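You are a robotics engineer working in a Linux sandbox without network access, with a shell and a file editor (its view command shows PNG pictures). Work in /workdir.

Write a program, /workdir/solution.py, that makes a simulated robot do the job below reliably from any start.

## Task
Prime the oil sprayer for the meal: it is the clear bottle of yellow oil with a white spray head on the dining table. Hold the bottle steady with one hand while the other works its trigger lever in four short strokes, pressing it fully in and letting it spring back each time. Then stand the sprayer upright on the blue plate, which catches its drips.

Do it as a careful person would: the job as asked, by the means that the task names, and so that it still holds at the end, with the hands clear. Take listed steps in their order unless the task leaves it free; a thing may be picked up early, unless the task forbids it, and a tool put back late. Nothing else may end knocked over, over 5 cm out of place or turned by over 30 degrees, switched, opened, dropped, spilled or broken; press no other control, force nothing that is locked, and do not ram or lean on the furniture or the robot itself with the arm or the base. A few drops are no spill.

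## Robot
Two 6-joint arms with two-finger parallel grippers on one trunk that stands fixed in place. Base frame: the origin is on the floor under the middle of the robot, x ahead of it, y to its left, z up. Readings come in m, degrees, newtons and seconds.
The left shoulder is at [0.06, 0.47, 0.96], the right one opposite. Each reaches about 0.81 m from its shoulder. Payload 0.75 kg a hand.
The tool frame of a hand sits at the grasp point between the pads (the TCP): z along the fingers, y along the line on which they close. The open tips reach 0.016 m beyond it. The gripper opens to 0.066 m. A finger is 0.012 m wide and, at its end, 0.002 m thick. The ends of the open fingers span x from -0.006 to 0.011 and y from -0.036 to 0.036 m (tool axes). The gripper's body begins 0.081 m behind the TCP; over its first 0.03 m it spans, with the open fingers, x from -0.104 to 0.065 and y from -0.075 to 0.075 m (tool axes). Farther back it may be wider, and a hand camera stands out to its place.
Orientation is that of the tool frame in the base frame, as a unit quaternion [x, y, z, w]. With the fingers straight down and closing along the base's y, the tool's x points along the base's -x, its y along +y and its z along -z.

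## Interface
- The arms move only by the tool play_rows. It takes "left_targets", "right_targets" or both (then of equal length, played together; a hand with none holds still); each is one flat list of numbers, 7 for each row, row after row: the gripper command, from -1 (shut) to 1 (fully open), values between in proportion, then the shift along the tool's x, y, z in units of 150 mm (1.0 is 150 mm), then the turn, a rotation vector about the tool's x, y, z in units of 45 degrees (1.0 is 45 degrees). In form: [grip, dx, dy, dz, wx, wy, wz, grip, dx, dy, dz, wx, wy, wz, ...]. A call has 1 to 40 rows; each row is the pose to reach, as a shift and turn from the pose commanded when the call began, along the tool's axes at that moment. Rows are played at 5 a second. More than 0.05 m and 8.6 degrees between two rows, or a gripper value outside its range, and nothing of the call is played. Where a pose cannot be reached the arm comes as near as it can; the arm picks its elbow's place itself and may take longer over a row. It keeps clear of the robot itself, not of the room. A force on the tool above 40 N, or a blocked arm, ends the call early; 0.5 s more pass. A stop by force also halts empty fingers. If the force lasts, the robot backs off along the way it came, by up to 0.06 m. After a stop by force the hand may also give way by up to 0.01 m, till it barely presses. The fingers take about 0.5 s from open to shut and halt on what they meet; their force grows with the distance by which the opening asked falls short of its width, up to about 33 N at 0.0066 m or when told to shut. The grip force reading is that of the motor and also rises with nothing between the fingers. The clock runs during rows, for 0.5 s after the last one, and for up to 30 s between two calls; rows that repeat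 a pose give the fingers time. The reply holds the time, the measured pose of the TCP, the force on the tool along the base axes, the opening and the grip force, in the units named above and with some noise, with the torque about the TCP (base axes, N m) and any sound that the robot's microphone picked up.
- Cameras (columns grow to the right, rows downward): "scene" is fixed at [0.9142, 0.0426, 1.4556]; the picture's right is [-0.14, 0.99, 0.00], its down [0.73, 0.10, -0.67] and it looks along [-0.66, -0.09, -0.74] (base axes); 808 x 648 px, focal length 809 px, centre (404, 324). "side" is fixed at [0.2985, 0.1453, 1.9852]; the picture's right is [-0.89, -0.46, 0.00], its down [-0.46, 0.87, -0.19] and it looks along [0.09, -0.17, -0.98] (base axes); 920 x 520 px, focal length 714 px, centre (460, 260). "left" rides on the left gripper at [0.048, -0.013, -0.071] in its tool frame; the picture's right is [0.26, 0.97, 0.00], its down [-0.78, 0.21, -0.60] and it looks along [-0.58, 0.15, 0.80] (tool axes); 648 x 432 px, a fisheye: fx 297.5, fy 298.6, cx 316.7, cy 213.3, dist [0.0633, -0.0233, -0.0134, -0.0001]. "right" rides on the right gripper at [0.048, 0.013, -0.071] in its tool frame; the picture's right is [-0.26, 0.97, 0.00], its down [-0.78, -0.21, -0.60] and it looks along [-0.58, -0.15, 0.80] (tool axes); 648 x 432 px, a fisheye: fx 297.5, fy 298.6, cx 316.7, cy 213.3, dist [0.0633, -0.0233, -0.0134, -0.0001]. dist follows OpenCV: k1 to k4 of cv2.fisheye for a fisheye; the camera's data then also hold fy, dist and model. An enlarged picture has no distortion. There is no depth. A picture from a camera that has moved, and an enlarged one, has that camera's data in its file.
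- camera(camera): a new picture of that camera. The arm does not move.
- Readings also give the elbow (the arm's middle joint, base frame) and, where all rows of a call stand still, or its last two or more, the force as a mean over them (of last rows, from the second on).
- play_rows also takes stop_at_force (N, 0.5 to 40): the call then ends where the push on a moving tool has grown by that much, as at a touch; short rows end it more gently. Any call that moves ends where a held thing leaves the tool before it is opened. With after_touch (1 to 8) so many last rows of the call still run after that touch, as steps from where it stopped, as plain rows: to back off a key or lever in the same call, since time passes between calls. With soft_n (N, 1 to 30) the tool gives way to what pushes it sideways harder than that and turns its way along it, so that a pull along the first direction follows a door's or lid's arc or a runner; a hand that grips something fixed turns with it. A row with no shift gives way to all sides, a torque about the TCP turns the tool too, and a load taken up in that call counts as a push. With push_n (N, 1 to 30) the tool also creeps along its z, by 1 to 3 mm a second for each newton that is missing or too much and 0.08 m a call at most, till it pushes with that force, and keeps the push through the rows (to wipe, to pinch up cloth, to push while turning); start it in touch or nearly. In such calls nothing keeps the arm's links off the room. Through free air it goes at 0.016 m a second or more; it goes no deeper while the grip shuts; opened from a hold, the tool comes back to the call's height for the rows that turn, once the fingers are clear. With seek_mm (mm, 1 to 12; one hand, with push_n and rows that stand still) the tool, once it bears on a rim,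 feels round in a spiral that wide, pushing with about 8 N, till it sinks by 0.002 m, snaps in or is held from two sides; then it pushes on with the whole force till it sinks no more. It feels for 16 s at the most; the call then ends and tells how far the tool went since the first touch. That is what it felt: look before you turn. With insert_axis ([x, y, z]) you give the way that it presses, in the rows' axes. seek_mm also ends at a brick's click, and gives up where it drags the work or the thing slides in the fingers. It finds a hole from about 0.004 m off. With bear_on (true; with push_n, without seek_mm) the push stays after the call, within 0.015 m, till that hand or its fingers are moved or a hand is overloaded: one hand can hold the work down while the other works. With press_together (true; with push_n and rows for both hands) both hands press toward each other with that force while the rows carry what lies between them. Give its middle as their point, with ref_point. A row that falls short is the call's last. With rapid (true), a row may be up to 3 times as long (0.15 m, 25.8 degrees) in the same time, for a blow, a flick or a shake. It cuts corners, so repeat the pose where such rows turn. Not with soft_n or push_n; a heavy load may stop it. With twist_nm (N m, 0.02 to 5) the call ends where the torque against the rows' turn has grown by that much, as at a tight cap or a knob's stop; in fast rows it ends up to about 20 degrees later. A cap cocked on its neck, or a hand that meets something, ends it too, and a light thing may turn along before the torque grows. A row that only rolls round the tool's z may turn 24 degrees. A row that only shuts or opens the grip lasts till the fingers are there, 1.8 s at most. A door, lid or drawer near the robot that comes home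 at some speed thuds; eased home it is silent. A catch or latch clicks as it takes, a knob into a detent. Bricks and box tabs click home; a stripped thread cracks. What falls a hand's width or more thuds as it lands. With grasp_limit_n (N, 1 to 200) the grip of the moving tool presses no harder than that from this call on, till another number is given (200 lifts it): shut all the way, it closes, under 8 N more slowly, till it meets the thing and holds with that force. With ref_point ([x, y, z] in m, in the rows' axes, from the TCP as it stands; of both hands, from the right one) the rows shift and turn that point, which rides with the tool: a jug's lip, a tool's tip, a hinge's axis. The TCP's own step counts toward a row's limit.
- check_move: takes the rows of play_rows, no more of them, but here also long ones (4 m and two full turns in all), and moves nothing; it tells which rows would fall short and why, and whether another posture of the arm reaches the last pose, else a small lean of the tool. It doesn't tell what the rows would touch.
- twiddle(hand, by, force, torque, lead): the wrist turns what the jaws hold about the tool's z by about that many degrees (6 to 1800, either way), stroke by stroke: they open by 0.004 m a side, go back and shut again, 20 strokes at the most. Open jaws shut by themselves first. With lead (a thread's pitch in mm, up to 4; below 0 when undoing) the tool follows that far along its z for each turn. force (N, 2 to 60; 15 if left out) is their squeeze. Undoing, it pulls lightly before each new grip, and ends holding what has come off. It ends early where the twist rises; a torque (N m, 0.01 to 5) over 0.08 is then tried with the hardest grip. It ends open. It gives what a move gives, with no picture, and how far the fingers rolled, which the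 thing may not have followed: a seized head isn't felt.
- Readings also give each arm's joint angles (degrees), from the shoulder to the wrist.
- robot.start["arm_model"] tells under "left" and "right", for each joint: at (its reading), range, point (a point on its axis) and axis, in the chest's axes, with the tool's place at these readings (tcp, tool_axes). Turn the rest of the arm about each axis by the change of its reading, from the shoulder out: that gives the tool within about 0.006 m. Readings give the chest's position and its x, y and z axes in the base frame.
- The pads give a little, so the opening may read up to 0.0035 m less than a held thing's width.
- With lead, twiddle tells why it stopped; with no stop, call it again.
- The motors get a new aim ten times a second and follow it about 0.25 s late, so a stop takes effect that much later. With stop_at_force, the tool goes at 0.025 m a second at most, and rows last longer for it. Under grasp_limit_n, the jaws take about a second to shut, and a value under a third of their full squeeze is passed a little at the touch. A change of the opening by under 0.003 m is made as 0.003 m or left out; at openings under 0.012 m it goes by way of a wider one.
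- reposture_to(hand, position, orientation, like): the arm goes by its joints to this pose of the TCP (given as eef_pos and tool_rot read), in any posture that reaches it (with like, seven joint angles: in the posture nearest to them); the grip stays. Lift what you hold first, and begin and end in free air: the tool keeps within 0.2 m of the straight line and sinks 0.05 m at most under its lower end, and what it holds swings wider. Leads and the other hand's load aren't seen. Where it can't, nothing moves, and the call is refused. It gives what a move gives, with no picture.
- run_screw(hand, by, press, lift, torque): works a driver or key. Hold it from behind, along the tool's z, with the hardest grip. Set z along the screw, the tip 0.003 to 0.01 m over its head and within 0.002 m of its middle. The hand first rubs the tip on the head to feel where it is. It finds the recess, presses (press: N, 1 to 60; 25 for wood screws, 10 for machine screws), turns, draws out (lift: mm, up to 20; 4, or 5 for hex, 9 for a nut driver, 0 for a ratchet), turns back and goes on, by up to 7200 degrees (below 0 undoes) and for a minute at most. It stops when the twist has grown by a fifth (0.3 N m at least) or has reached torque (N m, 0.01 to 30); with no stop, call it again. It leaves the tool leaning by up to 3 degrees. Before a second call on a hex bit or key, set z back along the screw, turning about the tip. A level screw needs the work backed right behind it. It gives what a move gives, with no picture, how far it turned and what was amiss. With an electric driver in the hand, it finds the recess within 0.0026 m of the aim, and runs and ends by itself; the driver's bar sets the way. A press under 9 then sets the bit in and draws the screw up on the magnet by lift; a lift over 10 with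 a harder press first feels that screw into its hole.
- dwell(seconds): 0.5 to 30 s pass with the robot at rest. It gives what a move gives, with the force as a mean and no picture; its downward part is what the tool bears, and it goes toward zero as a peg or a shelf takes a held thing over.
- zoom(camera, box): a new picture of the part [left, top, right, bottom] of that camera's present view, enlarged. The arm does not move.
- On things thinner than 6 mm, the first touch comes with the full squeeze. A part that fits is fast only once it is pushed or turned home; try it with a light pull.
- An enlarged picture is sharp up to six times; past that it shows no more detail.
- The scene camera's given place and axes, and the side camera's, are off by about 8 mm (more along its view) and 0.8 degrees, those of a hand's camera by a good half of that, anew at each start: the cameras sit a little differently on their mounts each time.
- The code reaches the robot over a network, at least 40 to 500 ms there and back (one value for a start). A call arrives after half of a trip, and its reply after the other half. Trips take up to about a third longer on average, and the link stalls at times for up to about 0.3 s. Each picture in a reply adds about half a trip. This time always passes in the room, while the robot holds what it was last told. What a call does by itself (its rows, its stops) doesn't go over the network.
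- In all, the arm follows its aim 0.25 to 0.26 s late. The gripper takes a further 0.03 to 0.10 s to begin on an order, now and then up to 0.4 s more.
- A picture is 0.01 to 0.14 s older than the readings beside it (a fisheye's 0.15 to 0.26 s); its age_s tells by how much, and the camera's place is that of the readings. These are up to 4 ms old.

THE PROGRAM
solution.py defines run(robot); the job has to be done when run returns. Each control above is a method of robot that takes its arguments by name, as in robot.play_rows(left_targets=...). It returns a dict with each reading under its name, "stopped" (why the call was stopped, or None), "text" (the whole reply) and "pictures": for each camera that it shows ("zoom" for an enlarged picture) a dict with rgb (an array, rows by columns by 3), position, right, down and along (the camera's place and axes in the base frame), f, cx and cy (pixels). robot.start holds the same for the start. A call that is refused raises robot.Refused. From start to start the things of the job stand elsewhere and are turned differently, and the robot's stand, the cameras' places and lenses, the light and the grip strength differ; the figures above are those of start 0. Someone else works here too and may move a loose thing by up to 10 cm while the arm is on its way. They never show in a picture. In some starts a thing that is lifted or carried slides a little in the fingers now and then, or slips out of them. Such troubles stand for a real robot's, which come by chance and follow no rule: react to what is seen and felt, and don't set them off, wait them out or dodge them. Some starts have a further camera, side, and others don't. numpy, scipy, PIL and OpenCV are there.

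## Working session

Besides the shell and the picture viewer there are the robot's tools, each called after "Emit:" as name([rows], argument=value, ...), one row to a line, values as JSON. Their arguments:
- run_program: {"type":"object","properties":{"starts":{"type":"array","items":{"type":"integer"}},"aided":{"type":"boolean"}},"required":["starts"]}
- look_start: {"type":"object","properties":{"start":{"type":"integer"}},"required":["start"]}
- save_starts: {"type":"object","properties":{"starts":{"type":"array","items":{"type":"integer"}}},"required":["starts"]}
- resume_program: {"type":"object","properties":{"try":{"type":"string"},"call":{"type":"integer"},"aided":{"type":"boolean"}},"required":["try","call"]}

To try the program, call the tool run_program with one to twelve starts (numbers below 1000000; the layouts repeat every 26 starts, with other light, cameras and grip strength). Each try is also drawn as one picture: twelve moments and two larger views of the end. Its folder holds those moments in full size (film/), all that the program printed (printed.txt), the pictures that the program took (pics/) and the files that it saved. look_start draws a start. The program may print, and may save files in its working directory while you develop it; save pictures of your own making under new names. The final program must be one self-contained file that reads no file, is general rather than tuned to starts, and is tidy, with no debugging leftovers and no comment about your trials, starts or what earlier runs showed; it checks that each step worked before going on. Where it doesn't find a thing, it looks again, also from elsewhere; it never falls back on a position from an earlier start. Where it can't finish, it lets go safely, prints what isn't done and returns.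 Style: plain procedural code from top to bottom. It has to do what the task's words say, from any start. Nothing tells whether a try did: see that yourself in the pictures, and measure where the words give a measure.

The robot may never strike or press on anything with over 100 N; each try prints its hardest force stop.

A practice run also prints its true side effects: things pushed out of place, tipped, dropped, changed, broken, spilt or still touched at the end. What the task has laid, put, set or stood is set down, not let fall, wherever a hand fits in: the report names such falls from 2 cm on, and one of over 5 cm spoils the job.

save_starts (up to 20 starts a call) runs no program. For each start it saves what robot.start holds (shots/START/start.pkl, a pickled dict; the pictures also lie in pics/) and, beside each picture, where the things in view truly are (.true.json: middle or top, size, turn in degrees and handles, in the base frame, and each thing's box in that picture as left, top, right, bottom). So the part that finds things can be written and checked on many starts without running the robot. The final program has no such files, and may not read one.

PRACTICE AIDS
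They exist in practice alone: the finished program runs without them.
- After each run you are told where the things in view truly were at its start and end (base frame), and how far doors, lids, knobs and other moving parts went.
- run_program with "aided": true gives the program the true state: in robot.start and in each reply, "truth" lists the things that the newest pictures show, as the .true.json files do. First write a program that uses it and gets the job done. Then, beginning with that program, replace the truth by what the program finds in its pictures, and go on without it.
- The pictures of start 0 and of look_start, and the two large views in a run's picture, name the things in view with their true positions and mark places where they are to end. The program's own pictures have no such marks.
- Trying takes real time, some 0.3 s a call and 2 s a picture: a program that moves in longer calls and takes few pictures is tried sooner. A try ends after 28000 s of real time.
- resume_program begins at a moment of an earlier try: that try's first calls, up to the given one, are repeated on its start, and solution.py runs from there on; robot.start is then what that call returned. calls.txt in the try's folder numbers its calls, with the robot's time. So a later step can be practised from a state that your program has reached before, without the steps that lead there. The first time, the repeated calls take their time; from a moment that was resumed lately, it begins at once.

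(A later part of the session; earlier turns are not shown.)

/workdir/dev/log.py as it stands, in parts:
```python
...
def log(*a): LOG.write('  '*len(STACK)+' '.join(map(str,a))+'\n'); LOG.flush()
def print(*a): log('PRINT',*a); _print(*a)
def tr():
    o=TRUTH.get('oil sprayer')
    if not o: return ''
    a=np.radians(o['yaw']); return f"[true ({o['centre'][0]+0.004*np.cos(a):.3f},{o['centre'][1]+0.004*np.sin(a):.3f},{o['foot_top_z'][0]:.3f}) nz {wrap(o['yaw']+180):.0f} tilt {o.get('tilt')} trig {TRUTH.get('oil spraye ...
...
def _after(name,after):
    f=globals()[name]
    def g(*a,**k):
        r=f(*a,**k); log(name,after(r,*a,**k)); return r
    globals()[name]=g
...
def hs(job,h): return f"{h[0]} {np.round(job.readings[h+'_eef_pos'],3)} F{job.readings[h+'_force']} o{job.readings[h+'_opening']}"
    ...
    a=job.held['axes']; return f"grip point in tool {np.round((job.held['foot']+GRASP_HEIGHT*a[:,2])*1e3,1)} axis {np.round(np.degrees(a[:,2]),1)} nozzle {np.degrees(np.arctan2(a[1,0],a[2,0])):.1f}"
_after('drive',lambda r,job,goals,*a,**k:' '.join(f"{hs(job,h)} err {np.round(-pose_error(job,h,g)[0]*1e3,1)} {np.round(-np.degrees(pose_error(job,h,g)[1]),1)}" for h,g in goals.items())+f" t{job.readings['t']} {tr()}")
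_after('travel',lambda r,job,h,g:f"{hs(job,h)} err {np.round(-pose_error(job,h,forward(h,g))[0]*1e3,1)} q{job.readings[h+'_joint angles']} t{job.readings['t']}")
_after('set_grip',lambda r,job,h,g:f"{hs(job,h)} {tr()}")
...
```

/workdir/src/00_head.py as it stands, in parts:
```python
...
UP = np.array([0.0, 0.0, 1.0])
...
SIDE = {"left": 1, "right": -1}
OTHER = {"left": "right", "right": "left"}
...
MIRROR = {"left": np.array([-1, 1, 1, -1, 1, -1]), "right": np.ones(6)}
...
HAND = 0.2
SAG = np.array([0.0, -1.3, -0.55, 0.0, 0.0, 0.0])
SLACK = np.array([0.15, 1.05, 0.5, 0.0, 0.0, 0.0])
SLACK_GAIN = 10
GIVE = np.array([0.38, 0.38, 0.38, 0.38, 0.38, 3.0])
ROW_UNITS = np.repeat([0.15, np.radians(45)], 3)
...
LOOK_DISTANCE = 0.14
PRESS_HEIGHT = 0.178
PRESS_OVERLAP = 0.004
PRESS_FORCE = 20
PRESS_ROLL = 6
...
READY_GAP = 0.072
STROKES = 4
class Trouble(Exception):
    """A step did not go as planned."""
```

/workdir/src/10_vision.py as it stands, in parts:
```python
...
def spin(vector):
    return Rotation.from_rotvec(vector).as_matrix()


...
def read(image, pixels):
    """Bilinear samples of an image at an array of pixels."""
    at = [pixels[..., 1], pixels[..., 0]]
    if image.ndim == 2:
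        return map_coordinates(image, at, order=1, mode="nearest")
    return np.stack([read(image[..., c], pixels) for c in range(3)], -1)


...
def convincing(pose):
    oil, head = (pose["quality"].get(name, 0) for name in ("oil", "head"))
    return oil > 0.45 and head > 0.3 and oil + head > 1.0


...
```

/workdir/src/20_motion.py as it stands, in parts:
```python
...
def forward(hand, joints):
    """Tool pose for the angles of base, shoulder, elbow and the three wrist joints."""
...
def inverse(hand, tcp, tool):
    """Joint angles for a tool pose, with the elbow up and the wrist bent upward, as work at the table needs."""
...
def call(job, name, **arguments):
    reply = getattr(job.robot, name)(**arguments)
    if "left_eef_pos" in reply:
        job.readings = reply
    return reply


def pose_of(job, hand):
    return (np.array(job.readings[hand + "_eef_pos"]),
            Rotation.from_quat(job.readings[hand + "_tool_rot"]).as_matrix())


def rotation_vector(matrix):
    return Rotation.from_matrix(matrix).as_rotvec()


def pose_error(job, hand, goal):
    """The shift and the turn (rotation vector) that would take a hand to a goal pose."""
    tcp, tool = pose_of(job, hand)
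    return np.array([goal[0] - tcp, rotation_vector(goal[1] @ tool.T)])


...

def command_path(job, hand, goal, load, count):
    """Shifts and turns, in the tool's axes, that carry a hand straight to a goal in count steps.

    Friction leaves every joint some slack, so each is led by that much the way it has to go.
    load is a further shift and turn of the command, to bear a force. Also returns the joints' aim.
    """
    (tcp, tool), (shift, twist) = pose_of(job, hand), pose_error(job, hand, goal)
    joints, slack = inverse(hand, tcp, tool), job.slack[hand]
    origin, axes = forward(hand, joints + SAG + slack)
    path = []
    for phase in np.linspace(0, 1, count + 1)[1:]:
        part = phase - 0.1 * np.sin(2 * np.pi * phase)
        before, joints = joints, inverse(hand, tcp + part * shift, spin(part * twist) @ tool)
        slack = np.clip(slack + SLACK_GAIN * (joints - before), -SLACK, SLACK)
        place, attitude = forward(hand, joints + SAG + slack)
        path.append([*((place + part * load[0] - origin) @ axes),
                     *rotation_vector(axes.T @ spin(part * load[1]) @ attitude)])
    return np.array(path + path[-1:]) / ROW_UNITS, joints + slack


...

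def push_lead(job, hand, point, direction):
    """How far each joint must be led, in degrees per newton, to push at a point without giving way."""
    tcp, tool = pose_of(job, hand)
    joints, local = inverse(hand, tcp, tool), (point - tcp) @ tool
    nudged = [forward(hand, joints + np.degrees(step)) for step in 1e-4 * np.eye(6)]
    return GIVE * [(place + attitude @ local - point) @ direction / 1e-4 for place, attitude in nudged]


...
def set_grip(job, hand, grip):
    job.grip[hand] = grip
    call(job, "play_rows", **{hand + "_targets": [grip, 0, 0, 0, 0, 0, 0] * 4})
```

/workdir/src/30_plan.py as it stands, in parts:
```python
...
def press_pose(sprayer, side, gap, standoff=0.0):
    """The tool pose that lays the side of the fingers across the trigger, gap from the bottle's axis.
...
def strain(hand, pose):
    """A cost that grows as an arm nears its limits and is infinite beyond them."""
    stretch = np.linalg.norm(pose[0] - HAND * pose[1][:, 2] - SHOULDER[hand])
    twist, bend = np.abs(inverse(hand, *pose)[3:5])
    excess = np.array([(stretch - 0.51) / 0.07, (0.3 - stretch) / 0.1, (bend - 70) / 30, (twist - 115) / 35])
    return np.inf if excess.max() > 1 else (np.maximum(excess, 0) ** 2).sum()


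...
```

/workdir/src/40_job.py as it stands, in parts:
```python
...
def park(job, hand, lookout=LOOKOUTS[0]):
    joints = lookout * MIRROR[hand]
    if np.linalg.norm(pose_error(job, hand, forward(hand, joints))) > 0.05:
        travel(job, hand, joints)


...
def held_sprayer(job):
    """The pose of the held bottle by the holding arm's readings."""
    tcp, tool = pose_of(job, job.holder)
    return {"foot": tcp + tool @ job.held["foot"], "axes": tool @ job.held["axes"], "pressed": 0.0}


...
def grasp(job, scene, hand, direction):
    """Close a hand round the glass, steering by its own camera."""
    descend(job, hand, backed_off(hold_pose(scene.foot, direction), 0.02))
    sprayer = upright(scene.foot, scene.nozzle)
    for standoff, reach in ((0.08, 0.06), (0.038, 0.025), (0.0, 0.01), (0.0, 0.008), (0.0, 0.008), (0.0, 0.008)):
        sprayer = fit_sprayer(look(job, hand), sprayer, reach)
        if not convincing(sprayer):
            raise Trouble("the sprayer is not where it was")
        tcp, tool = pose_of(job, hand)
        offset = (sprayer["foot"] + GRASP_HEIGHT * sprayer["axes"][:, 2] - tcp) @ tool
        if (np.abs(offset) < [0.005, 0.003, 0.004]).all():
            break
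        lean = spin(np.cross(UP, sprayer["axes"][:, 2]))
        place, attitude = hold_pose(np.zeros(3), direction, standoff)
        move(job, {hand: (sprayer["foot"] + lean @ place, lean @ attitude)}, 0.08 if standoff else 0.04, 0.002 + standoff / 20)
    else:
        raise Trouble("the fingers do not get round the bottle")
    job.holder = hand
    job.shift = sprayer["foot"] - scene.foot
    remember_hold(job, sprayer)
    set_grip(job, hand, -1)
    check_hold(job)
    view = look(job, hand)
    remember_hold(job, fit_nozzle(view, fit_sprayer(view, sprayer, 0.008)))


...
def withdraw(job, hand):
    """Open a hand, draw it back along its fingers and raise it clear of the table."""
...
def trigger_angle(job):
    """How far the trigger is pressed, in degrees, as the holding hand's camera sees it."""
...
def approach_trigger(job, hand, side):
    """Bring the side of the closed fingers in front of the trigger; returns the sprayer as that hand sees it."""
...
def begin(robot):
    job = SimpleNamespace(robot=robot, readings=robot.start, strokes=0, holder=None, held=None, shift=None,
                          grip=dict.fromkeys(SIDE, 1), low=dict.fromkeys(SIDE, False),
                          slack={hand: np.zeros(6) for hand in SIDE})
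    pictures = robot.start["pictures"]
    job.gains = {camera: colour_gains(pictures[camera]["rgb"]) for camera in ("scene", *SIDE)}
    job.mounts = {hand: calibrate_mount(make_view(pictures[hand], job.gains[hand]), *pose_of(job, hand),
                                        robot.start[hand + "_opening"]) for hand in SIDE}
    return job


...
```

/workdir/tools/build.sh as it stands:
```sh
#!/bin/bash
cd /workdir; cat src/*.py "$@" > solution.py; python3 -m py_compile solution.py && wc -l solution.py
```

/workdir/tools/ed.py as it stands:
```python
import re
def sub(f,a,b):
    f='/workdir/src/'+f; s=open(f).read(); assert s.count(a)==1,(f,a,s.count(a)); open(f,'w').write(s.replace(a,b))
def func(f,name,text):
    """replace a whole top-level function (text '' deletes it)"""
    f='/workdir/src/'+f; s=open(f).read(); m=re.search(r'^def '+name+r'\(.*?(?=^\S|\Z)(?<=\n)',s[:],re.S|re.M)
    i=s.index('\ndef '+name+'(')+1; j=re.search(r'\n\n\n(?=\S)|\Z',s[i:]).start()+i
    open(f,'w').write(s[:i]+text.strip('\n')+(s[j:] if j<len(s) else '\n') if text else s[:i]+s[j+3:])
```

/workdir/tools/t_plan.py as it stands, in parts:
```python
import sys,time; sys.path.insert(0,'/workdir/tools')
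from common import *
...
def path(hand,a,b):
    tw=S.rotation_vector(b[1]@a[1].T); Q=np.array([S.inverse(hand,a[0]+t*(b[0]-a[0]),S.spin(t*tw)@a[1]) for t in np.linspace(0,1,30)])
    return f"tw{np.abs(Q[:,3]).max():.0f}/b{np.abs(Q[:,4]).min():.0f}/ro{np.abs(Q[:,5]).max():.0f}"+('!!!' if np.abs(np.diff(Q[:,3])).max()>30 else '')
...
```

```bash
cd /workdir
python3 - <<'EOF'
import sys; sys.path.insert(0,'/workdir/tools')
from ed import *
func('20_motion.py','push_lead','')
func('20_motion.py','travel','''
def push_lead(hand, joints, force, offset=(0, 0, 0)):
    """How far each joint must be led, in degrees, for the tool to exert a force at an offset along its axes."""
    places = [tcp + tool @ offset for tcp, tool in
              (forward(hand, joints + np.degrees(step)) for step in 1e-4 * np.eye(7, 6))]
    return GIVE * ((places[:6] - places[6]) @ force) / 1e-4


def sag(job, hand, joints):
    """The lead with which an arm stays at these joint angles under its own weight and its load."""
    return SAG + push_lead(hand, joints, WEIGHT * UP * (hand == job.holder))


def travel(job, hand, joints, halvings=2):
    """Swing an arm through free air to the given joint angles, in shorter legs if one is refused."""
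    lead = SAG + np.clip(SLACK_GAIN * (joints - joints_of(job, hand)), -SLACK, SLACK)
    tcp, tool = forward(hand, joints + lead)
    try:
        reply = call(job, "reposture_to", hand=hand, position=tcp.tolist(),
                     orientation=Rotation.from_matrix(tool).as_quat().tolist(),
                     like=np.insert(joints * MIRROR[hand], 2, 0).tolist())
    except job.robot.Refused as refusal:
        if not halvings:
            raise Trouble(f"the {hand} arm finds no way: {refusal}") from refusal
        halfway = (np.delete(job.readings[hand + "_joint angles"], 2) * MIRROR[hand] + joints) / 2
        for leg in (halfway, joints):
            travel(job, hand, leg, halvings - 1)
        return
    job.lead[hand] = lead
    if reply["stopped"]:
        raise Trouble(f"the {hand} arm was stopped on its way: {reply['stopped']}")
''')
sub('20_motion.py','def rotation_vector(','''def joints_of(job, hand):
    return inverse(hand, *pose_of(job, hand))


def rotation_vector(''')
func('20_motion.py','sweep','')
func('20_motion.py','command_path','''
def play(job, aims, **options):
    """Take arms through lists of joint aims, the first of which is the one that they have now."""
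    targets = {}
    for hand, (start, *rest) in aims.items():
        origin, axes = forward(hand, start)
        poses = (forward(hand, joints) for joints in rest)
        steps = [np.append((tcp - origin) @ axes, rotation_vector(axes.T @ tool)) for tcp, tool in poses]
        targets[hand + "_targets"] = np.insert(steps / ROW_UNITS, 0, job.grip[hand], 1).ravel().tolist()
    stopped = call(job, "play_rows", **targets, **options)["stopped"]
    for hand in aims:
        joints = joints_of(job, hand)
        balance = sag(job, hand, joints)
        job.lead[hand] = balance + np.clip(aims[hand][-1] - joints - balance, -SLACK, SLACK) * (not stopped)
    return stopped
''')
func('20_motion.py','drive','''
def drive(job, hand, goal, speed, **options):
    """Play one straight move and return why it was stopped, if it was.

    Friction leaves every joint some slack: each is led by that much the way it has to go, and let go at the end.
    """
    (tcp, tool), (shift, twist) = pose_of(job, hand), pose_error(job, hand, goal)
    seconds = max((np.linalg.norm(shift) + 0.2 * np.linalg.norm(twist)) / speed, 0.4)
    joints = joints_of(job, hand)
    aims = [joints + job.lead[hand]]
    slack = job.lead[hand] - sag(job, hand, joints)
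    for phase in np.linspace(0, 1, min(int(5 * seconds), 36) + 1)[1:]:
        part = phase - 0.1 * np.sin(2 * np.pi * phase)
        before, joints = joints, inverse(hand, tcp + part * shift, spin(part * twist) @ tool)
        slack = np.clip(slack + SLACK_GAIN * (joints - before), -SLACK, SLACK)
        aims.append(joints + sag(job, hand, joints) + slack)
    return play(job, {hand: aims + [aims[-1]] * 3 + [aims[-1] - slack]}, **options)
''')
func('20_motion.py','move','''
def move(job, hand, goal, speed, tolerance):
    """Move in a straight line and correct until the readings show the hand at its goal."""
    for _ in range(4):
        if np.linalg.norm(pose_error(job, hand, goal) * [[1], [0.1]], axis=1).max() < tolerance:
            return
        stopped = drive(job, hand, goal, speed)
        if stopped:
            raise Trouble(f"a move of the {hand} hand was stopped: {stopped}")
    if np.linalg.norm(pose_error(job, hand, goal)[0]) > tolerance + 0.006:
        raise Trouble(f"the {hand} hand does not get to its goal")
''')
import re
f='/workdir/src/40_job.py'; s=open(f).read()
s=re.sub(r'(move|drive)\(job, \{hand: (.*?)\}, ',r'\1(job, hand, \2, ',s)
s=s.replace('slack={hand: np.zeros(6) for hand in SIDE}','lead=dict.fromkeys(SIDE, np.zeros(6))')
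open(f,'w').write(s)
sub('00_head.py','GIVE = np.array([0.38, 0.38, 0.38, 0.38, 0.38, 3.0])','GIVE = np.array([0.38, 0.32, 0.3, 0.45, 0.45, 3.0])\nWEIGHT = 3.5')
sub('00_head.py','SAG = np.array([0.0, -1.3, -0.55','SAG = np.array([0.0, -1.3, -0.55')
sub('00_head.py','PRESS_HEIGHT = 0.178','PRESS_HEIGHT = 0.176')
sub('00_head.py','PRESS_FORCE = 20','LIGHTEST_PUSH = 8\nHARDEST_PUSH = 24')
sub('30_plan.py','''    twist, bend = np.abs(inverse(hand, *pose)[3:5])
    excess = np.array([(stretch - 0.51) / 0.07, (0.3 - stretch) / 0.1, (bend - 70) / 30, (twist - 115) / 35])
''','''    _, shoulder, _, twist, bend, _ = inverse(hand, *pose)
    excess = np.array([(stretch - 0.51) / 0.07, (0.3 - stretch) / 0.1, (shoulder - 50) / 13,
                       (abs(twist) - 115) / 35, (-bend - 70) / 30])
''')
sub('10_vision.py','oil > 0.45 and head > 0.3 and oil + head > 1.0','oil > 0.4 and head > 0.25 and oil + head > 0.85')
func('40_job.py','prime','''
def trigger_tip(sprayer):
    return sprayer["foot"] + sprayer["axes"] @ [0.05, 0, PRESS_HEIGHT]


def stroke(job, hand, side, push):
    """Press the trigger, harder than push if need be, until it is fully in, and let it go; returns the push it took.

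    The pressing hand swings about its wrist while both arms brace against the force.
    """
    holder, (tcp, tool) = job.holder, pose_of(job, hand)
    sprayer = held_sprayer(job)
    outward, axis = sprayer["axes"][:, 0], sprayer["axes"][:, 2]
    joints = {name: joints_of(job, name) for name in SIDE}
    rest = {name: joints[name] + sag(job, name, joints[name]) for name in SIDE}
    brace = {hand: push_lead(hand, joints[hand], -outward),
             holder: push_lead(holder, joints[holder], outward, trigger_tip(job.held))}
    now = {name: joints[name] + job.lead[name] for name in SIDE}
    while True:
        swung = spin(side * (0.022 + 0.0006 * push) / HAND * axis) @ tool
        aims = {name: rest[name] + push * brace[name] for name in SIDE}
        aims[hand] += inverse(hand, tcp + HAND * (swung - tool)[:, 2], swung) - joints[hand]
        stopped = play(job, {name: np.linspace(now[name], aims[name], 5) for name in SIDE})
        now = aims
        log('push',round(push,1),'Fest',*[f"{push-(joints_of(job,h)-joints[h])[0]/brace[h][0]:.1f}" for h in (hand,holder)],' | '.join(f"{h[0]} F{job.readings[h+'_force']} dq {np.round((joints_of(job,h)-joints[h]),1)} mv {np.round(-pose_error(job,h,forward(h,joints[h]))[0]*1e3)}" for h in (hand,holder)))
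        angle = trigger_angle(job)
        angle = TRUTH['oil sprayer trigger']['now']
        if stopped or angle > 19.3 or push >= HARDEST_PUSH:
            break
        push = min(push + max(2, 0.03 * push * (20 - angle)), HARDEST_PUSH)
    play(job, {name: np.linspace(now[name], rest[name], 5) for name in SIDE})
    if angle <= 19.3:
        raise Trouble("the trigger does not go fully in")
    return push


def prime(job, side):
    """Work the trigger until the sprayer has had all its strokes."""
    hand = OTHER[job.holder]
    sprayer = approach_trigger(job, hand, side)
    place, attitude = press_pose(sprayer, side, READY_GAP)
    place -= trigger_tip(held_sprayer(job))
    push = LIGHTEST_PUSH
    trigger_angle(job)
    while job.strokes < STROKES:
        move(job, hand, (place + trigger_tip(held_sprayer(job)), attitude), 0.08, 0.003)
        push = stroke(job, hand, side, push)
        job.strokes += 1
        trigger_angle(job)
    tcp, tool = pose_of(job, hand)
    move(job, hand, (tcp + sprayer["axes"] @ [0.005, -side * 0.05, 0], tool), 0.08, 0.01)
    withdraw(job, hand)
    park(job, hand)
''')
sub('40_job.py','''    set_grip(job, hand, -1)
    move(job, hand, press_pose(sprayer, side, READY_GAP), 0.08, 0.002)
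    return sprayer''','''    set_grip(job, hand, -1)
    return sprayer''')
s=open('/workdir/dev/log.py').read()
a=s.index("_after('drive'"); b=s.index("_after('travel'")
s=s[:a]+"""_after('drive',lambda r,job,h,g,*a,**k:f"{hs(job,h)} err {np.round(-pose_error(job,h,g)[0]*1e3,1)} {np.round(-np.degrees(pose_error(job,h,g)[1]),1)} t{job.readings['t']} {tr()}")\n"""+s[b:]
s=s.replace("lambda r,job,h,g:f\"{hs(job,h)} err {np.round(-pose_error(job,h,forward","lambda r,job,h,g,*a:f\"{hs(job,h)} err {np.round(-pose_error(job,h,forward")
open('/workdir/dev/log.py','w').write(s)
EOF
grep -n 'move(\|drive(' src/40_job.py; python3 tools/t_plan.py | cut -c1-200; tools/build.sh dev/log.py
```

```text
83:        move(job, hand, (sprayer["foot"] + lean @ place, lean @ attitude), 0.08 if standoff else 0.04, 0.002 + standoff / 20)
115:    move(job, hand, carry_pose(job, here + height * UP, direction_of(job, hand)), 0.05, 0.004)
117:    move(job, hand, carry_pose(job, foot + height * UP, direction), 0.1, 0.004)
128:        stopped = drive(job, hand, goal, 0.02)
143:    move(job, hand, (back, tool), 0.06, 0.02)
175:        move(job, hand, press_pose(sprayer, side, READY_GAP, standoff), 0.08, 0.004)
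229:        move(job, hand, (place + trigger_tip(held_sprayer(job)), attitude), 0.08, 0.003)
234:    move(job, hand, (tcp + sprayer["axes"] @ [0.005, -side * 0.05, 0], tool), 0.08, 0.01)
 0 | r g55->75.0 at [ 0.49 -0.11] side 1 c1.2 tw54/b38/ro28 tw69/b48/ro40 lev 0.46 tw103/b48/ro71
 1 | r g125->-10 at [ 0.44 -0.11] side None c5.4 tw135/b95/ro40 tw116/b53/ro46 | l g-50->-87.5 at [0.54 0.02] side -1 c1.2 tw32/b21/ro24 tw89/b26/ro66 lev 0.47 tw95/b44/ro64
 2 | r g60->-30 at [ 0.58 -0.16] side None c7.0 tw91/b49/ro49 tw99/b38/ro64 | r g65->77.5 at [ 0.56 -0.1 ] side 1 c2.0 tw91/b49/ro51 tw81/b51/ro54 lev 0.47 tw108/b50/ro77
 3 | r g0->82.5 at [ 0.57 -0.06] side 1 c1.7 tw81/b40/ro50 tw87/b32/ro63 lev 0.47 tw104/b48/ro73
 4 | r g30->80.0 at [ 0.53 -0.08] side 1 c1.2 tw21/b30/ro13 tw80/b40/ro52 lev 0.46 tw102/b47/ro71
 5 | r g35->10 at [ 0.57 -0.03] side None c10.9 tw28/b26/ro18 tw75/b32/ro57 | r g75->10 at [ 0.57 -0.03] side None c3.9 tw97/b47/ro62 tw76/b26/ro57 | l g-30->-75.0 at [0.51 0.12] side -1 c0.6 tw64/b24
 6 | r g75->82.5 at [ 0.57 -0.06] side 1 c3.1 tw96/b48/ro60 tw87/b47/ro63 lev 0.48 tw104/b48/ro72
 7 | r g-25->75 at [ 0.56 -0.13] side None c6.4 tw117/b77/ro64 tw96/b37/ro59 | r g-25->80.0 at [ 0.55 -0.08] side 1 c1.9 tw117/b77/ro64 tw96/b35/ro59 lev 0.47 tw104/b48/ro73
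 8 | r g45->85.0 at [ 0.58 -0.05] side 1 c3.4 tw50/b29/ro33 tw91/b36/ro67 lev 0.48 tw102/b46/ro72
 9 | l g-30->-80 at [ 0.46 -0.06] side None c3.0 tw76/b36/ro50 tw67/b29/ro50 | l g-30->-75.0 at [0.47 0.12] side -1 c0.2 tw76/b36/ro50 tw66/b35/ro39 lev 0.46 tw101/b47/ro69
10 | r g-40->87.5 at [ 0.48 -0.02] side 1 c1.8 tw122/b88/ro61 tw102/b38/ro55 lev 0.47 tw87/b40/ro56
11 | r g-5->60 at [ 0.53 -0.18] side None c4.0 tw95/b54/ro46 tw68/b43/ro35 | r g-15->77.5 at [ 0.51 -0.1 ] side 1 c1.2 tw107/b63/ro52 tw81/b41/ro46 lev 0.46 tw103/b48/ro71
12 | r g-35->80.0 at [ 0.56 -0.08] side 1 c3.6 tw120/b83/ro68 tw100/b33/ro64 lev 0.47 tw105/b49/ro74
13 | l g-30->-80.0 at [0.51 0.08] side -1 c1.2 tw65/b30/ro45 tw76/b31/ro47 lev 0.47 tw99/b45/ro68
14 | r g30->95.0 at [0.48 0.02] side -1 c2.8 tw9/b27/ro6 tw88/b37/ro62 lev 0.49 tw118/b71/ro81
15 | r g-25->85 at [ 0.54 -0.18] side None c5.0 tw114/b72/ro56 tw91/b43/ro52 | r g-15->80.0 at [ 0.55 -0.08] side 1 c1.9 tw106/b62/ro52 tw82/b38/ro55 lev 0.46 tw104/b48/ro73
16 | l g-100->-50 at [ 0.34 -0.15] side None c4.4 tw98/b48/ro64 tw78/b24/ro58 | r g115->82.5 at [ 0.52 -0.06] side 1 c0.9 tw125/b82/ro43 tw101/b54/ro53 lev 0.47 tw98/b46/ro66
17 | r g60->0 at [ 0.53 -0.11] side None c4.6 tw78/b45/ro39 tw74/b42/ro45 | l g-50->-82.5 at [0.52 0.06] side -1 c1.6 tw11/b12/ro9 tw81/b14/ro54 lev 0.47 tw99/b45/ro67
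18 | r g-15->90 at [ 0.47 -0.02] side None c3.8 tw115/b72/ro54 tw91/b39/ro54 | l g-80->-70.0 at [0.48 0.16] side -1 c0.7 tw88/b44/ro53 tw65/b46/ro43 lev 0.45 tw108/b50/ro78
19 | l g-65->-75 at [ 0.38 -0.14] side None c5.1 tw7/b18/ro5 tw41/b24/ro34 | r g-35->72.5 at [ 0.42 -0.11] side 1 c1.8 tw130/b96/ro51 tw111/b49/ro43 lev 0.45 tw98/b47/ro64
20 | r g105->20 at [ 0.41 -0.12] side None c4.4 tw118/b75/ro43 tw92/b51/ro33 | r g100->70.0 at [ 0.39 -0.12] side 1 c0.9 tw114/b71/ro48 tw89/b54/ro38 lev 0.44 tw97/b47/ro64
21 | r g45->5 at [ 0.68 -0.13] side None c4.6 tw67/b27/ro50 tw71/b21/ro58 | r g40->90.0 at [ 0.51 -0.01] side 1 c1.1 tw52/b22/ro39 tw87/b25/ro61 lev 0.48 tw87/b40/ro57
22 | l g-75->10 at [0.51 0.06] side None c4.4 tw87/b39/ro59 tw92/b29/ro60 | l g-90->-77.5 at [0.5  0.09] side -1 c1.1 tw108/b63/ro59 tw85/b53/ro52 lev 0.46 tw102/b48/ro70
23 | l g-65->-85 at [ 0.39 -0.13] side None c5.2 tw22/b16/ro18 tw65/b21/ro51 | r g-35->70.0 at [ 0.39 -0.12] side 1 c2.1 tw129/b97/ro52 tw111/b52/ro45 lev 0.44 tw97/b47/ro64
24 | r g-5->80.0 at [ 0.52 -0.08] side 1 c1.3 tw101/b57/ro50 tw78/b40/ro49 lev 0.47 tw100/b46/ro69
25 | r g60->85.0 at [ 0.52 -0.03] side 1 c2.5 tw60/b34/ro37 tw83/b40/ro57 lev 0.47 tw95/b44/ro63
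1114 solution.py
```

```bash
cd /workdir; python3 - <<'EOF'
import sys; sys.path.insert(0,'/workdir/tools')
from ed import *
sub('20_motion.py','''    seconds = max((np.linalg.norm(shift) + 0.2 * np.linalg.norm(twist)) / speed, 0.4)
''','''    rows = int(np.clip(np.ceil(5 * (np.linalg.norm(shift) + 0.3 * np.linalg.norm(twist)) / speed), 2, 36))
''')
sub('20_motion.py','min(int(5 * seconds), 36) + 1','rows + 1')
EOF
tools/build.sh dev/log.py
```

```text
1114 solution.py
```

Emit:
run_program(starts=[0,4,6,8,10,12,24,25], aided=true)

```text
start 0: the program ran to its end; ended at 95 s after 62 calls; force stops 1, the hardest at 40 N; side effects: oil sprayer is still touched; picture: runs/021_start0/film.png
truly, at the start (base frame, m): oil sprayer middle [0.487, -0.123, 0.87], turned -35.0 degrees; oil sprayer trigger middle [0.456, -0.101, 0.943], turned to -0.0 degrees (shut 0.0, open 20.0); side plate middle [0.51, 0.07, 0.761], turned 90.0 degrees
truly, at the end (base frame, m): oil sprayer middle [0.525, -0.116, 0.897], turned -36.0 degrees; oil sprayer trigger middle [0.499, -0.109, 0.975], turned to -0.0 degrees (shut 0.0, open 20.0); side plate middle [0.51, 0.07, 0.761], turned 90.0 degrees; mug middle [0.624, -0.367, 0.798], turned -110.0 degrees; tea jug middle [0.829, -0.105, 0.807], turned -70.0 degrees; napkin middle [0.79, 0.14, 0.75], its own corners [[0.95, -0.02, 0.75], [0.95, 0.3, 0.75], [0.63, 0.3, 0.75], [0.63, -0.02, 0.75]], 100% lying open; dinner plate middle [0.85, -0.37, 0.761], turned 90.0 degrees
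truly, parts that move: oil sprayer trigger turns from 0 (shut) to 20 (open) degrees: -0 at the start, -0 to 20 on the way, -0 at the end
EXC Trouble('the trigger does not go fully in')

start 4: the program ran to its end; ended at 123 s after 75 calls; force stops 0; side effects: none; picture: runs/021_start4/film.png
truly, at the start (base frame, m): oil sprayer middle [0.536, -0.122, 0.87], turned -62.0 degrees; oil sprayer trigger middle [0.519, -0.089, 0.943], turned to -0.0 degrees (shut 0.0, open 20.0); side plate middle [0.51, 0.07, 0.761], turned 90.0 degrees
truly, at the end (base frame, m): oil sprayer middle [0.505, 0.066, 0.875], turned -33.0 degrees; oil sprayer trigger middle [0.473, 0.087, 0.948], turned to -0.0 degrees (shut 0.0, open 20.0); side plate middle [0.51, 0.07, 0.761], turned 90.0 degrees
truly, parts that move: oil sprayer trigger turns from 0 (shut) to 20 (open) degrees: -0 at the start, -0 to 20 on the way, -0 at the end

start 6: the program ran to its end; ended at 139 s after 82 calls; force stops 0; side effects: none; picture: runs/021_start6/film.png
truly, at the start (base frame, m): oil sprayer middle [0.559, -0.042, 0.87], turned -9.0 degrees; oil sprayer trigger middle [0.522, -0.037, 0.943], turned to -0.0 degrees (shut 0.0, open 20.0); side plate middle [0.51, 0.12, 0.761], turned 90.0 degrees; mug middle [0.624, -0.317, 0.798], turned -110.0 degrees
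truly, at the end (base frame, m): oil sprayer middle [0.504, 0.128, 0.875], turned -47.0 degrees; oil sprayer trigger middle [0.478, 0.156, 0.948], turned to -0.0 degrees (shut 0.0, open 20.0); side plate middle [0.51, 0.12, 0.761], turned 90.0 degrees
truly, parts that move: oil sprayer trigger turns from 0 (shut) to 20 (open) degrees: -0 at the start, -0 to 20 on the way, -0 at the end

start 8: the program ran to its end; ended at 216 s after 115 calls; force stops 0; side effects: none; picture: runs/021_start8/film.png
truly, at the start (base frame, m): oil sprayer middle [0.604, -0.129, 0.87], turned -47.0 degrees; oil sprayer trigger middle [0.579, -0.102, 0.943], turned to -0.0 degrees (shut 0.0, open 20.0); side plate middle [0.51, 0.12, 0.761], turned 90.0 degrees; mug middle [0.624, -0.317, 0.798], turned -110.0 degrees
truly, at the end (base frame, m): oil sprayer middle [0.488, 0.19, 0.875], turned -11.0 degrees; oil sprayer trigger middle [0.451, 0.197, 0.948], turned to -0.0 degrees (shut 0.0, open 20.0); side plate middle [0.501, 0.153, 0.761], turned 87.0 degrees
truly, parts that move: oil sprayer trigger turns from 0 (shut) to 20 (open) degrees: -0 at the start, -0 to 20 on the way, -0 at the end

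start 10: the program ran to its end; ended at 86 s after 53 calls; force stops 0; side effects: waffle plate was pushed out of place; oil sprayer is still touched; picture: runs/021_start10/film.png
truly, at the start (base frame, m): oil sprayer middle [0.545, -0.191, 0.87], turned -142.0 degrees; oil sprayer trigger middle [0.575, -0.167, 0.943], turned to -0.0 degrees (shut 0.0, open 20.0); side plate middle [0.483, -0.018, 0.761], turned -91.0 degrees; mug middle [0.624, -0.367, 0.798], turned -110.0 degrees
truly, at the end (base frame, m): oil sprayer middle [0.459, -0.012, 0.881], turned -9.0 degrees; oil sprayer trigger middle [0.418, 0.005, 0.95], turned to -0.0 degrees (shut 0.0, open 20.0); side plate middle [0.431, 0.103, 0.761], turned -102.0 degrees; tea jug middle [0.829, -0.105, 0.807], turned -70.0 degrees; napkin middle [0.79, 0.14, 0.75], its own corners [[0.95, -0.02, 0.75], [0.95, 0.3, 0.75], [0.63, 0.3, 0.75], [0.63, -0.02, 0.75]], 100% lying open; mug middle [0.624, -0.367, 0.798], turned -110.0 degrees
truly, parts that move: oil sprayer trigger turns from 0 (shut) to 20 (open) degrees: -0 at the start, -0 to 20 on the way, -0 at the end
EXC Trouble('the trigger does not go fully in')

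start 12: the program ran to its end; ended at 74 s after 29 calls; force stops 0; side effects: oil sprayer is still touched; picture: runs/021_start12/film.png
truly, at the start (base frame, m): oil sprayer middle [0.594, -0.167, 0.87], turned -135.0 degrees; oil sprayer trigger middle [0.62, -0.14, 0.943], turned to -0.0 degrees (shut 0.0, open 20.0); side plate middle [0.51, 0.07, 0.761], turned 90.0 degrees; mug middle [0.624, -0.367, 0.798], turned -110.0 degrees
truly, at the end (base frame, m): oil sprayer middle [0.584, -0.113, 0.916], turned -49.0 degrees; oil sprayer trigger middle [0.559, -0.087, 0.99], turned to -0.0 degrees (shut 0.0, open 20.0); side plate middle [0.51, 0.07, 0.761], turned 90.0 degrees; tea jug middle [0.829, -0.105, 0.807], turned -70.0 degrees; mug middle [0.624, -0.367, 0.798], turned -110.0 degrees; napkin middle [0.79, 0.14, 0.75], its own corners [[0.95, -0.02, 0.75], [0.95, 0.3, 0.75], [0.63, 0.3, 0.75], [0.63, -0.02, 0.75]], 100% lying open; dinner plate middle [0.85, -0.37, 0.761], turned 90.0 degrees
truly, parts that move: oil sprayer trigger turns from 0 (shut) to 20 (open) degrees: -0 at the start, -0 to -0 on the way, -0 at the end
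EXC Trouble('the free hand does not see the held sprayer')

start 24: the program ran to its end; ended at 54 s after 28 calls; force stops 0; side effects: oil sprayer is still touched; picture: runs/021_start24/film.png
truly, at the start (base frame, m): oil sprayer middle [0.519, -0.131, 0.87], turned -95.0 degrees; oil sprayer trigger middle [0.523, -0.093, 0.943], turned to -0.0 degrees (shut 0.0, open 20.0); side plate middle [0.51, 0.07, 0.761], turned 90.0 degrees
truly, at the end (base frame, m): oil sprayer middle [0.509, -0.11, 0.893], turned -36.0 degrees; oil sprayer trigger middle [0.478, -0.088, 0.966], turned to -0.0 degrees (shut 0.0, open 20.0); side plate middle [0.51, 0.07, 0.761], turned 90.0 degrees; mug middle [0.624, -0.367, 0.798], turned -110.0 degrees; napkin middle [0.79, 0.14, 0.75], its own corners [[0.95, -0.02, 0.75], [0.95, 0.3, 0.75], [0.63, 0.3, 0.75], [0.63, -0.02, 0.75]], 100% lying open; tea jug middle [0.829, -0.105, 0.807], turned -70.0 degrees; dinner plate middle [0.85, -0.37, 0.761], turned 90.0 degrees
truly, parts that move: oil sprayer trigger turns from 0 (shut) to 20 (open) degrees: -0 at the start, -0 to -0 on the way, -0 at the end
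EXC Trouble('the left hand does not get to its goal')

start 25: the program ran to its end; ended at 75 s after 33 calls; force stops 0; side effects: oil sprayer is still touched; oil sprayer trigger is still touched; picture: runs/021_start25/film.png
truly, at the start (base frame, m): oil sprayer middle [0.515, -0.05, 0.87], turned -32.0 degrees; oil sprayer trigger middle [0.483, -0.03, 0.943], turned to -0.0 degrees (shut 0.0, open 20.0); side plate middle [0.51, 0.12, 0.761], turned 90.0 degrees
truly, at the end (base frame, m): oil sprayer middle [0.514, -0.062, 0.892], turned -12.0 degrees; oil sprayer trigger middle [0.502, -0.058, 0.97], turned to 9.2 degrees (shut 0.0, open 20.0); side plate middle [0.51, 0.12, 0.761], turned 90.0 degrees; mug middle [0.624, -0.317, 0.798], turned -110.0 degrees; tea jug middle [0.829, -0.055, 0.807], turned -70.0 degrees; napkin middle [0.79, 0.19, 0.75], its own corners [[0.95, 0.03, 0.75], [0.95, 0.35, 0.75], [0.63, 0.35, 0.75], [0.63, 0.03, 0.75]], 100% lying open; dinner plate middle [0.85, -0.32, 0.761], turned 90.0 degrees
truly, parts that move: oil sprayer trigger turns from 0 (shut) to 20 (open) degrees: -0 at the start, -0 to 9.2 on the way, 9.2 at the end
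EXC Trouble('the bottle is not between the fingers')
```

```bash
cd /workdir; cat > tools/st.py <<'EOF'
# compact view of the strokes in a run's log
import sys,re
for r in sys.argv[1:]:
    print('==',r); last=''
    for l in open(f'/workdir/runs/{r}/log.txt'):
        l=l.strip()
        if l.startswith('push'): last=' '.join(l.split()[:5])
        elif l.startswith('trigger_angle'):
            m=re.match(r'trigger_angle (\S+) grip point in tool \[(.*?)\] axis \[(.*?)\] nozzle (\S+) \[true \(.*?,.*?,(.*?)\) nz \S+ tilt (\S+) trig (\S+)\]',l)
            if m: print(f"  {last or 'rest':26s} true {m[7]:5s} seen {m[1]:6s} tilt {m[6]} z {m[5]} grip {m[2]} ax {' '.join(m[3].split()[1:])} nz {m[4]}")
            else: print('  ',last,l[:150])
            last=''
        elif l.startswith(('TROUBLE','STOPPED','PRINT','REACH')): print('  ',l[:150])
EOF
python3 tools/st.py 021_start{0,4,6,8,10,25}
```

```text
== 021_start0
  rest                       true -0.0  seen 1.5    tilt 2 z 0.778 grip -1.9  0.1 -0.8 ax -0.2 -15.2 nz 67.3
  push 8 Fest 14.6 8.6       true 9.4   seen 10.75  tilt 1 z 0.780 grip -1.9  0.2 -0.9 ax -0.1 -15.5 nz 67.0
  push 10.5 Fest 18.6 11.2   true 10.4  seen 11.25  tilt 1 z 0.780 grip -1.9  0.2 -1.1 ax -0.2 -16.3 nz 66.9
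  push 13.6 Fest 22.9 13.6   true 12.0  seen 12.5   tilt 1 z 0.780 grip -1.8  0.  -1.3 ax -0.6 -17.2 nz 67.6
  push 16.8 Fest 26.3 15.0   true 15.7  seen 16.0   tilt 2 z 0.779 grip -1.9 -0.1 -1.6 ax -1.1 -18.4 nz 67.8
  push 19.0 Fest 28.9 16.4   true 17.9  seen 19.25  tilt 3 z 0.779 grip -2.  -0.2 -1.8 ax -1.7 -18.8 nz 67.9
  push 21.0 Fest 31.7 18.0   true 20.0  seen 21.25  tilt 4 z 0.780 grip -2.1 -0.3 -2.  ax -2.1 -19. nz 67.8
  rest                       true -0.0  seen 1.0    tilt 4 z 0.776 grip -1.9 -0.3 -2.3 ax -2.4 -20.4 nz 68.4
  push 21.0 Fest 26.5 18.8   true 20.0  seen 21.0   tilt 6 z 0.778 grip -1.9 -0.3 -2.4 ax -2.4 -20.9 nz 67.8
  rest                       true -0.0  seen 0.0    tilt 7 z 0.776 grip -1.7 -0.4 -2.9 ax -2.8 -23.1 nz 68.8
   STOPPED play_rows stopped in row 4 (left hand): the force on the tool passed its limit at 40 N (the readings are from after the stop); the commanded p
  push 21.0 Fest 32.0 25.1   true 3.5   seen 3.5    tilt 11 z 0.773 grip  0.5 -0.4 -3.5 ax -2.9 -27. nz 69.6
   TROUBLE the trigger does not go fully in
== 021_start4
  rest                       true -0.0  seen -2.25  tilt 2 z 0.781 grip  2.2  0.4 -2.7 ax 0.7 -14.5 nz 88.2
  push 8 Fest 8.5 6.0        true 9.3   seen 9.0    tilt 2 z 0.781 grip  2.1  0.3 -2.9 ax 0.6 -14.8 nz 88.5
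  push 10.6 Fest 11.0 8.3    true 12.5  seen 13.0   tilt 2 z 0.780 grip  2.1  0.3 -2.8 ax 0.5 -14.3 nz 88.8
  push 12.9 Fest 12.9 10.0   true 14.0  seen 14.5   tilt 2 z 0.782 grip  1.7  0.1 -2.9 ax -0.2 -13.8 nz 89.5
  push 15.3 Fest 14.6 11.5   true 17.4  seen 18.5   tilt 3 z 0.782 grip  1.6  0.2 -2.8 ax -0.6 -13.2 nz 90.2
  push 17.3 Fest 16.3 13.0   true 20.0  seen 21.5   tilt 3 z 0.781 grip  1.4  0.1 -2.8 ax -1. -12.8 nz 90.5
  rest                       true -0.0  seen 0.75   tilt 4 z 0.779 grip  1.3  0.1 -2.8 ax -1.1 -12.8 nz 90.7
  push 17.3 Fest 15.8 11.8   true 20.0  seen 21.5   tilt 5 z 0.779 grip  1.3  0.1 -2.7 ax -1.2 -11.5 nz 90.7
  rest                       true -0.0  seen 1.0    tilt 6 z 0.777 grip  1.4  0.1 -2.8 ax -1.3 -11.2 nz 90.5
  push 17.3 Fest 16.9 11.6   true 20.0  seen 21.25  tilt 6 z 0.778 grip  1.3  0.  -2.8 ax -1.5 -10.2 nz 90.0
  rest                       true -0.0  seen 1.25   tilt 7 z 0.775 grip  1.2  0.  -2.8 ax -1.7 -10.1 nz 90.1
  push 17.3 Fest 16.5 11.9   true 20.0  seen 21.25  tilt 8 z 0.775 grip  1.3  0.  -2.8 ax -1.8 -9.1 nz 89.5
  rest                       true -0.0  seen 1.0    tilt 8 z 0.772 grip  1.3  0.1 -2.8 ax -1.8 -9. nz 89.3
== 021_start6
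  rest                       true -0.0  seen 4.25   tilt 3 z 0.780 grip  3.2  0.1 -2.9 ax -0.2 -14.4 nz 96.9
  push 8 Fest 8.5 6.9        true 12.9  seen 14.75  tilt 2 z 0.782 grip  3.3  0.1 -2.8 ax -0.2 -13.5 nz 96.3
  push 10 Fest 10.6 8.3      true 16.5  seen 18.5   tilt 3 z 0.782 grip  3.3  0.1 -2.8 ax -0.3 -13.2 nz 96.2
  push 12 Fest 12.5 9.8      true 17.9  seen 19.75  tilt 3 z 0.782 grip  3.2  0.1 -2.8 ax -0.3 -13. nz 96.1
  push 14 Fest 14.1 11.3     true 20.0  seen 21.75  tilt 3 z 0.782 grip  3.2  0.1 -2.8 ax -0.3 -12.8 nz 95.9
  rest                       true -0.0  seen 3.75   tilt 3 z 0.780 grip  3.2  0.1 -2.8 ax -0.3 -12.8 nz 95.2
  push 14 Fest 13.0 10.0     true 20.0  seen 21.75  tilt 4 z 0.782 grip  3.3  0.1 -2.7 ax -0.5 -11.3 nz 95.3
  rest                       true -0.0  seen 3.0    tilt 5 z 0.780 grip  3.3  0.1 -2.7 ax -0.5 -11.2 nz 94.8
  push 14 Fest 13.9 10.4     true 20.0  seen 21.75  tilt 5 z 0.782 grip  3.3  0.1 -2.6 ax -0.7 -9.7 nz 94.9
  rest                       true -0.0  seen 4.25   tilt 6 z 0.779 grip  3.4  0.1 -2.6 ax -0.7 -9.7 nz 94.3
  push 14 Fest 14.8 10.1     true 20.0  seen 21.5   tilt 6 z 0.781 grip  3.4  0.1 -2.5 ax -0.8 -8.5 nz 93.4
  rest                       true -0.0  seen 2.25   tilt 7 z 0.779 grip  3.4  0.1 -2.5 ax -0.7 -8.4 nz 93.0
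== 021_start8
  rest                       true -0.0  seen -1.5   tilt 3 z 0.776 grip  0.2  0.2 -1.6 ax -0.2 -15.2 nz 88.3
  push 8 Fest 9.9 7.3        true 8.9   seen 9.0    tilt 2 z 0.779 grip  0.3  0.2 -1.6 ax -0.2 -15.2 nz 88.5
  push 10.7 Fest 13.1 10.0   true 10.9  seen 11.75  tilt 2 z 0.780 grip  0.2  0.2 -1.6 ax -0.3 -14.9 nz 88.9
  push 13.6 Fest 15.8 12.3   true 13.7  seen 14.0   tilt 3 z 0.779 grip -0.1  0.  -1.6 ax -1. -14.5 nz 88.6
  push 16.1 Fest 18.3 14.0   true 16.5  seen 17.25  tilt 3 z 0.779 grip -0.2  0.  -1.6 ax -1.2 -14.4 nz 88.8
  push 18.1 Fest 19.9 15.4   true 20.0  seen 21.0   tilt 3 z 0.779 grip -0.4 -0.1 -1.7 ax -1.6 -14.3 nz 89.1
  rest                       true -0.0  seen 0.25   tilt 3 z 0.777 grip -0.5 -0.1 -1.7 ax -1.8 -14.3 nz 89.0
  push 18.1 Fest 19.4 15.5   true 20.0  seen 21.0   tilt 5 z 0.778 grip -0.6 -0.1 -1.6 ax -2.1 -12.6 nz 89.5
  rest                       true -0.0  seen 0.5    tilt 5 z 0.779 grip -0.6 -0.1 -1.7 ax -2.1 -12.7 nz 89.8
  push 18.1 Fest 18.1 14.5   true 20.0  seen 21.25  tilt 6 z 0.780 grip -0.6 -0.1 -1.6 ax -2.4 -11.1 nz 90.1
  rest                       true -0.0  seen 2.75   tilt 6 z 0.779 grip -0.6 -0.1 -1.7 ax -2.4 -11.2 nz 90.5
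  push 18.1 Fest 18.8 13.9   true 20.0  seen 21.25  tilt 7 z 0.780 grip -0.6 -0.1 -1.6 ax -2.5 -10.2 nz 91.0
  rest                       true -0.0  seen 2.75   tilt 8 z 0.776 grip -0.6 -0.1 -1.7 ax -2.5 -10.2 nz 90.9
== 021_start10
  rest                       true -0.0  seen 17.25  tilt 9 z 0.749 grip  0.1 -0.2  2.1 ax 0.6 -14.5 nz 77.2
  push 8 Fest 11.1 7.6       true 9.1   seen 20.25  tilt 9 z 0.750 grip  0.9 -2.2  1.7 ax 2.1 -14.2 nz 77.1
  push 10.6 Fest 13.6 10.1   true 10.5  seen 20.5   tilt 9 z 0.752 grip  0.6 -3.1  3.  ax 2.7 -14.8 nz 77.3
  push 13.6 Fest 16.7 12.6   true 13.6  seen 20.5   tilt 9 z 0.751 grip  0.3 -2.8  3.7 ax 3.7 -14.9 nz 77.2
  push 16.3 Fest 19.0 14.6   true 16.9  seen 12.25  tilt 9 z 0.752 grip  0.2 -2.1  4.3 ax 5.2 -15. nz 76.8
  push 18.3 Fest 21.0 16.0   true 20.0  seen 14.5   tilt 10 z 0.752 grip  0.2 -1.8  4.8 ax 5.7 -15. nz 76.9
  rest                       true -0.0  seen 7.25   tilt 8 z 0.751 grip -0.7 -1.8  4.6 ax 5.5 -15.9 nz 77.1
  push 18.3 Fest 17.6 14.4   true 17.6  seen 13.25  tilt 9 z 0.754 grip -0.3 -2.2  5.2 ax 5.6 -15.6 nz 76.9
  push 20.3 Fest 15.7 14.9   true -0.0  seen 15.25  tilt 10 z 0.753 grip  0.4 -2.8  5.5 ax 5.7 -15.8 nz 77.1
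  push 24 Fest 19.6 18.9     true -0.0  seen 14.75  tilt 10 z 0.754 grip  0.6 -3.1  5.9 ax 5.8 -15.9 nz 77.3
   TROUBLE the trigger does not go fully in
== 021_start25
  rest                       true -0.0  seen 2.0    tilt 1 z 0.777 grip -1.9  0.2 -1.3 ax -0.1 -14.8 nz 93.0
   TROUBLE the bottle is not between the fingers
```

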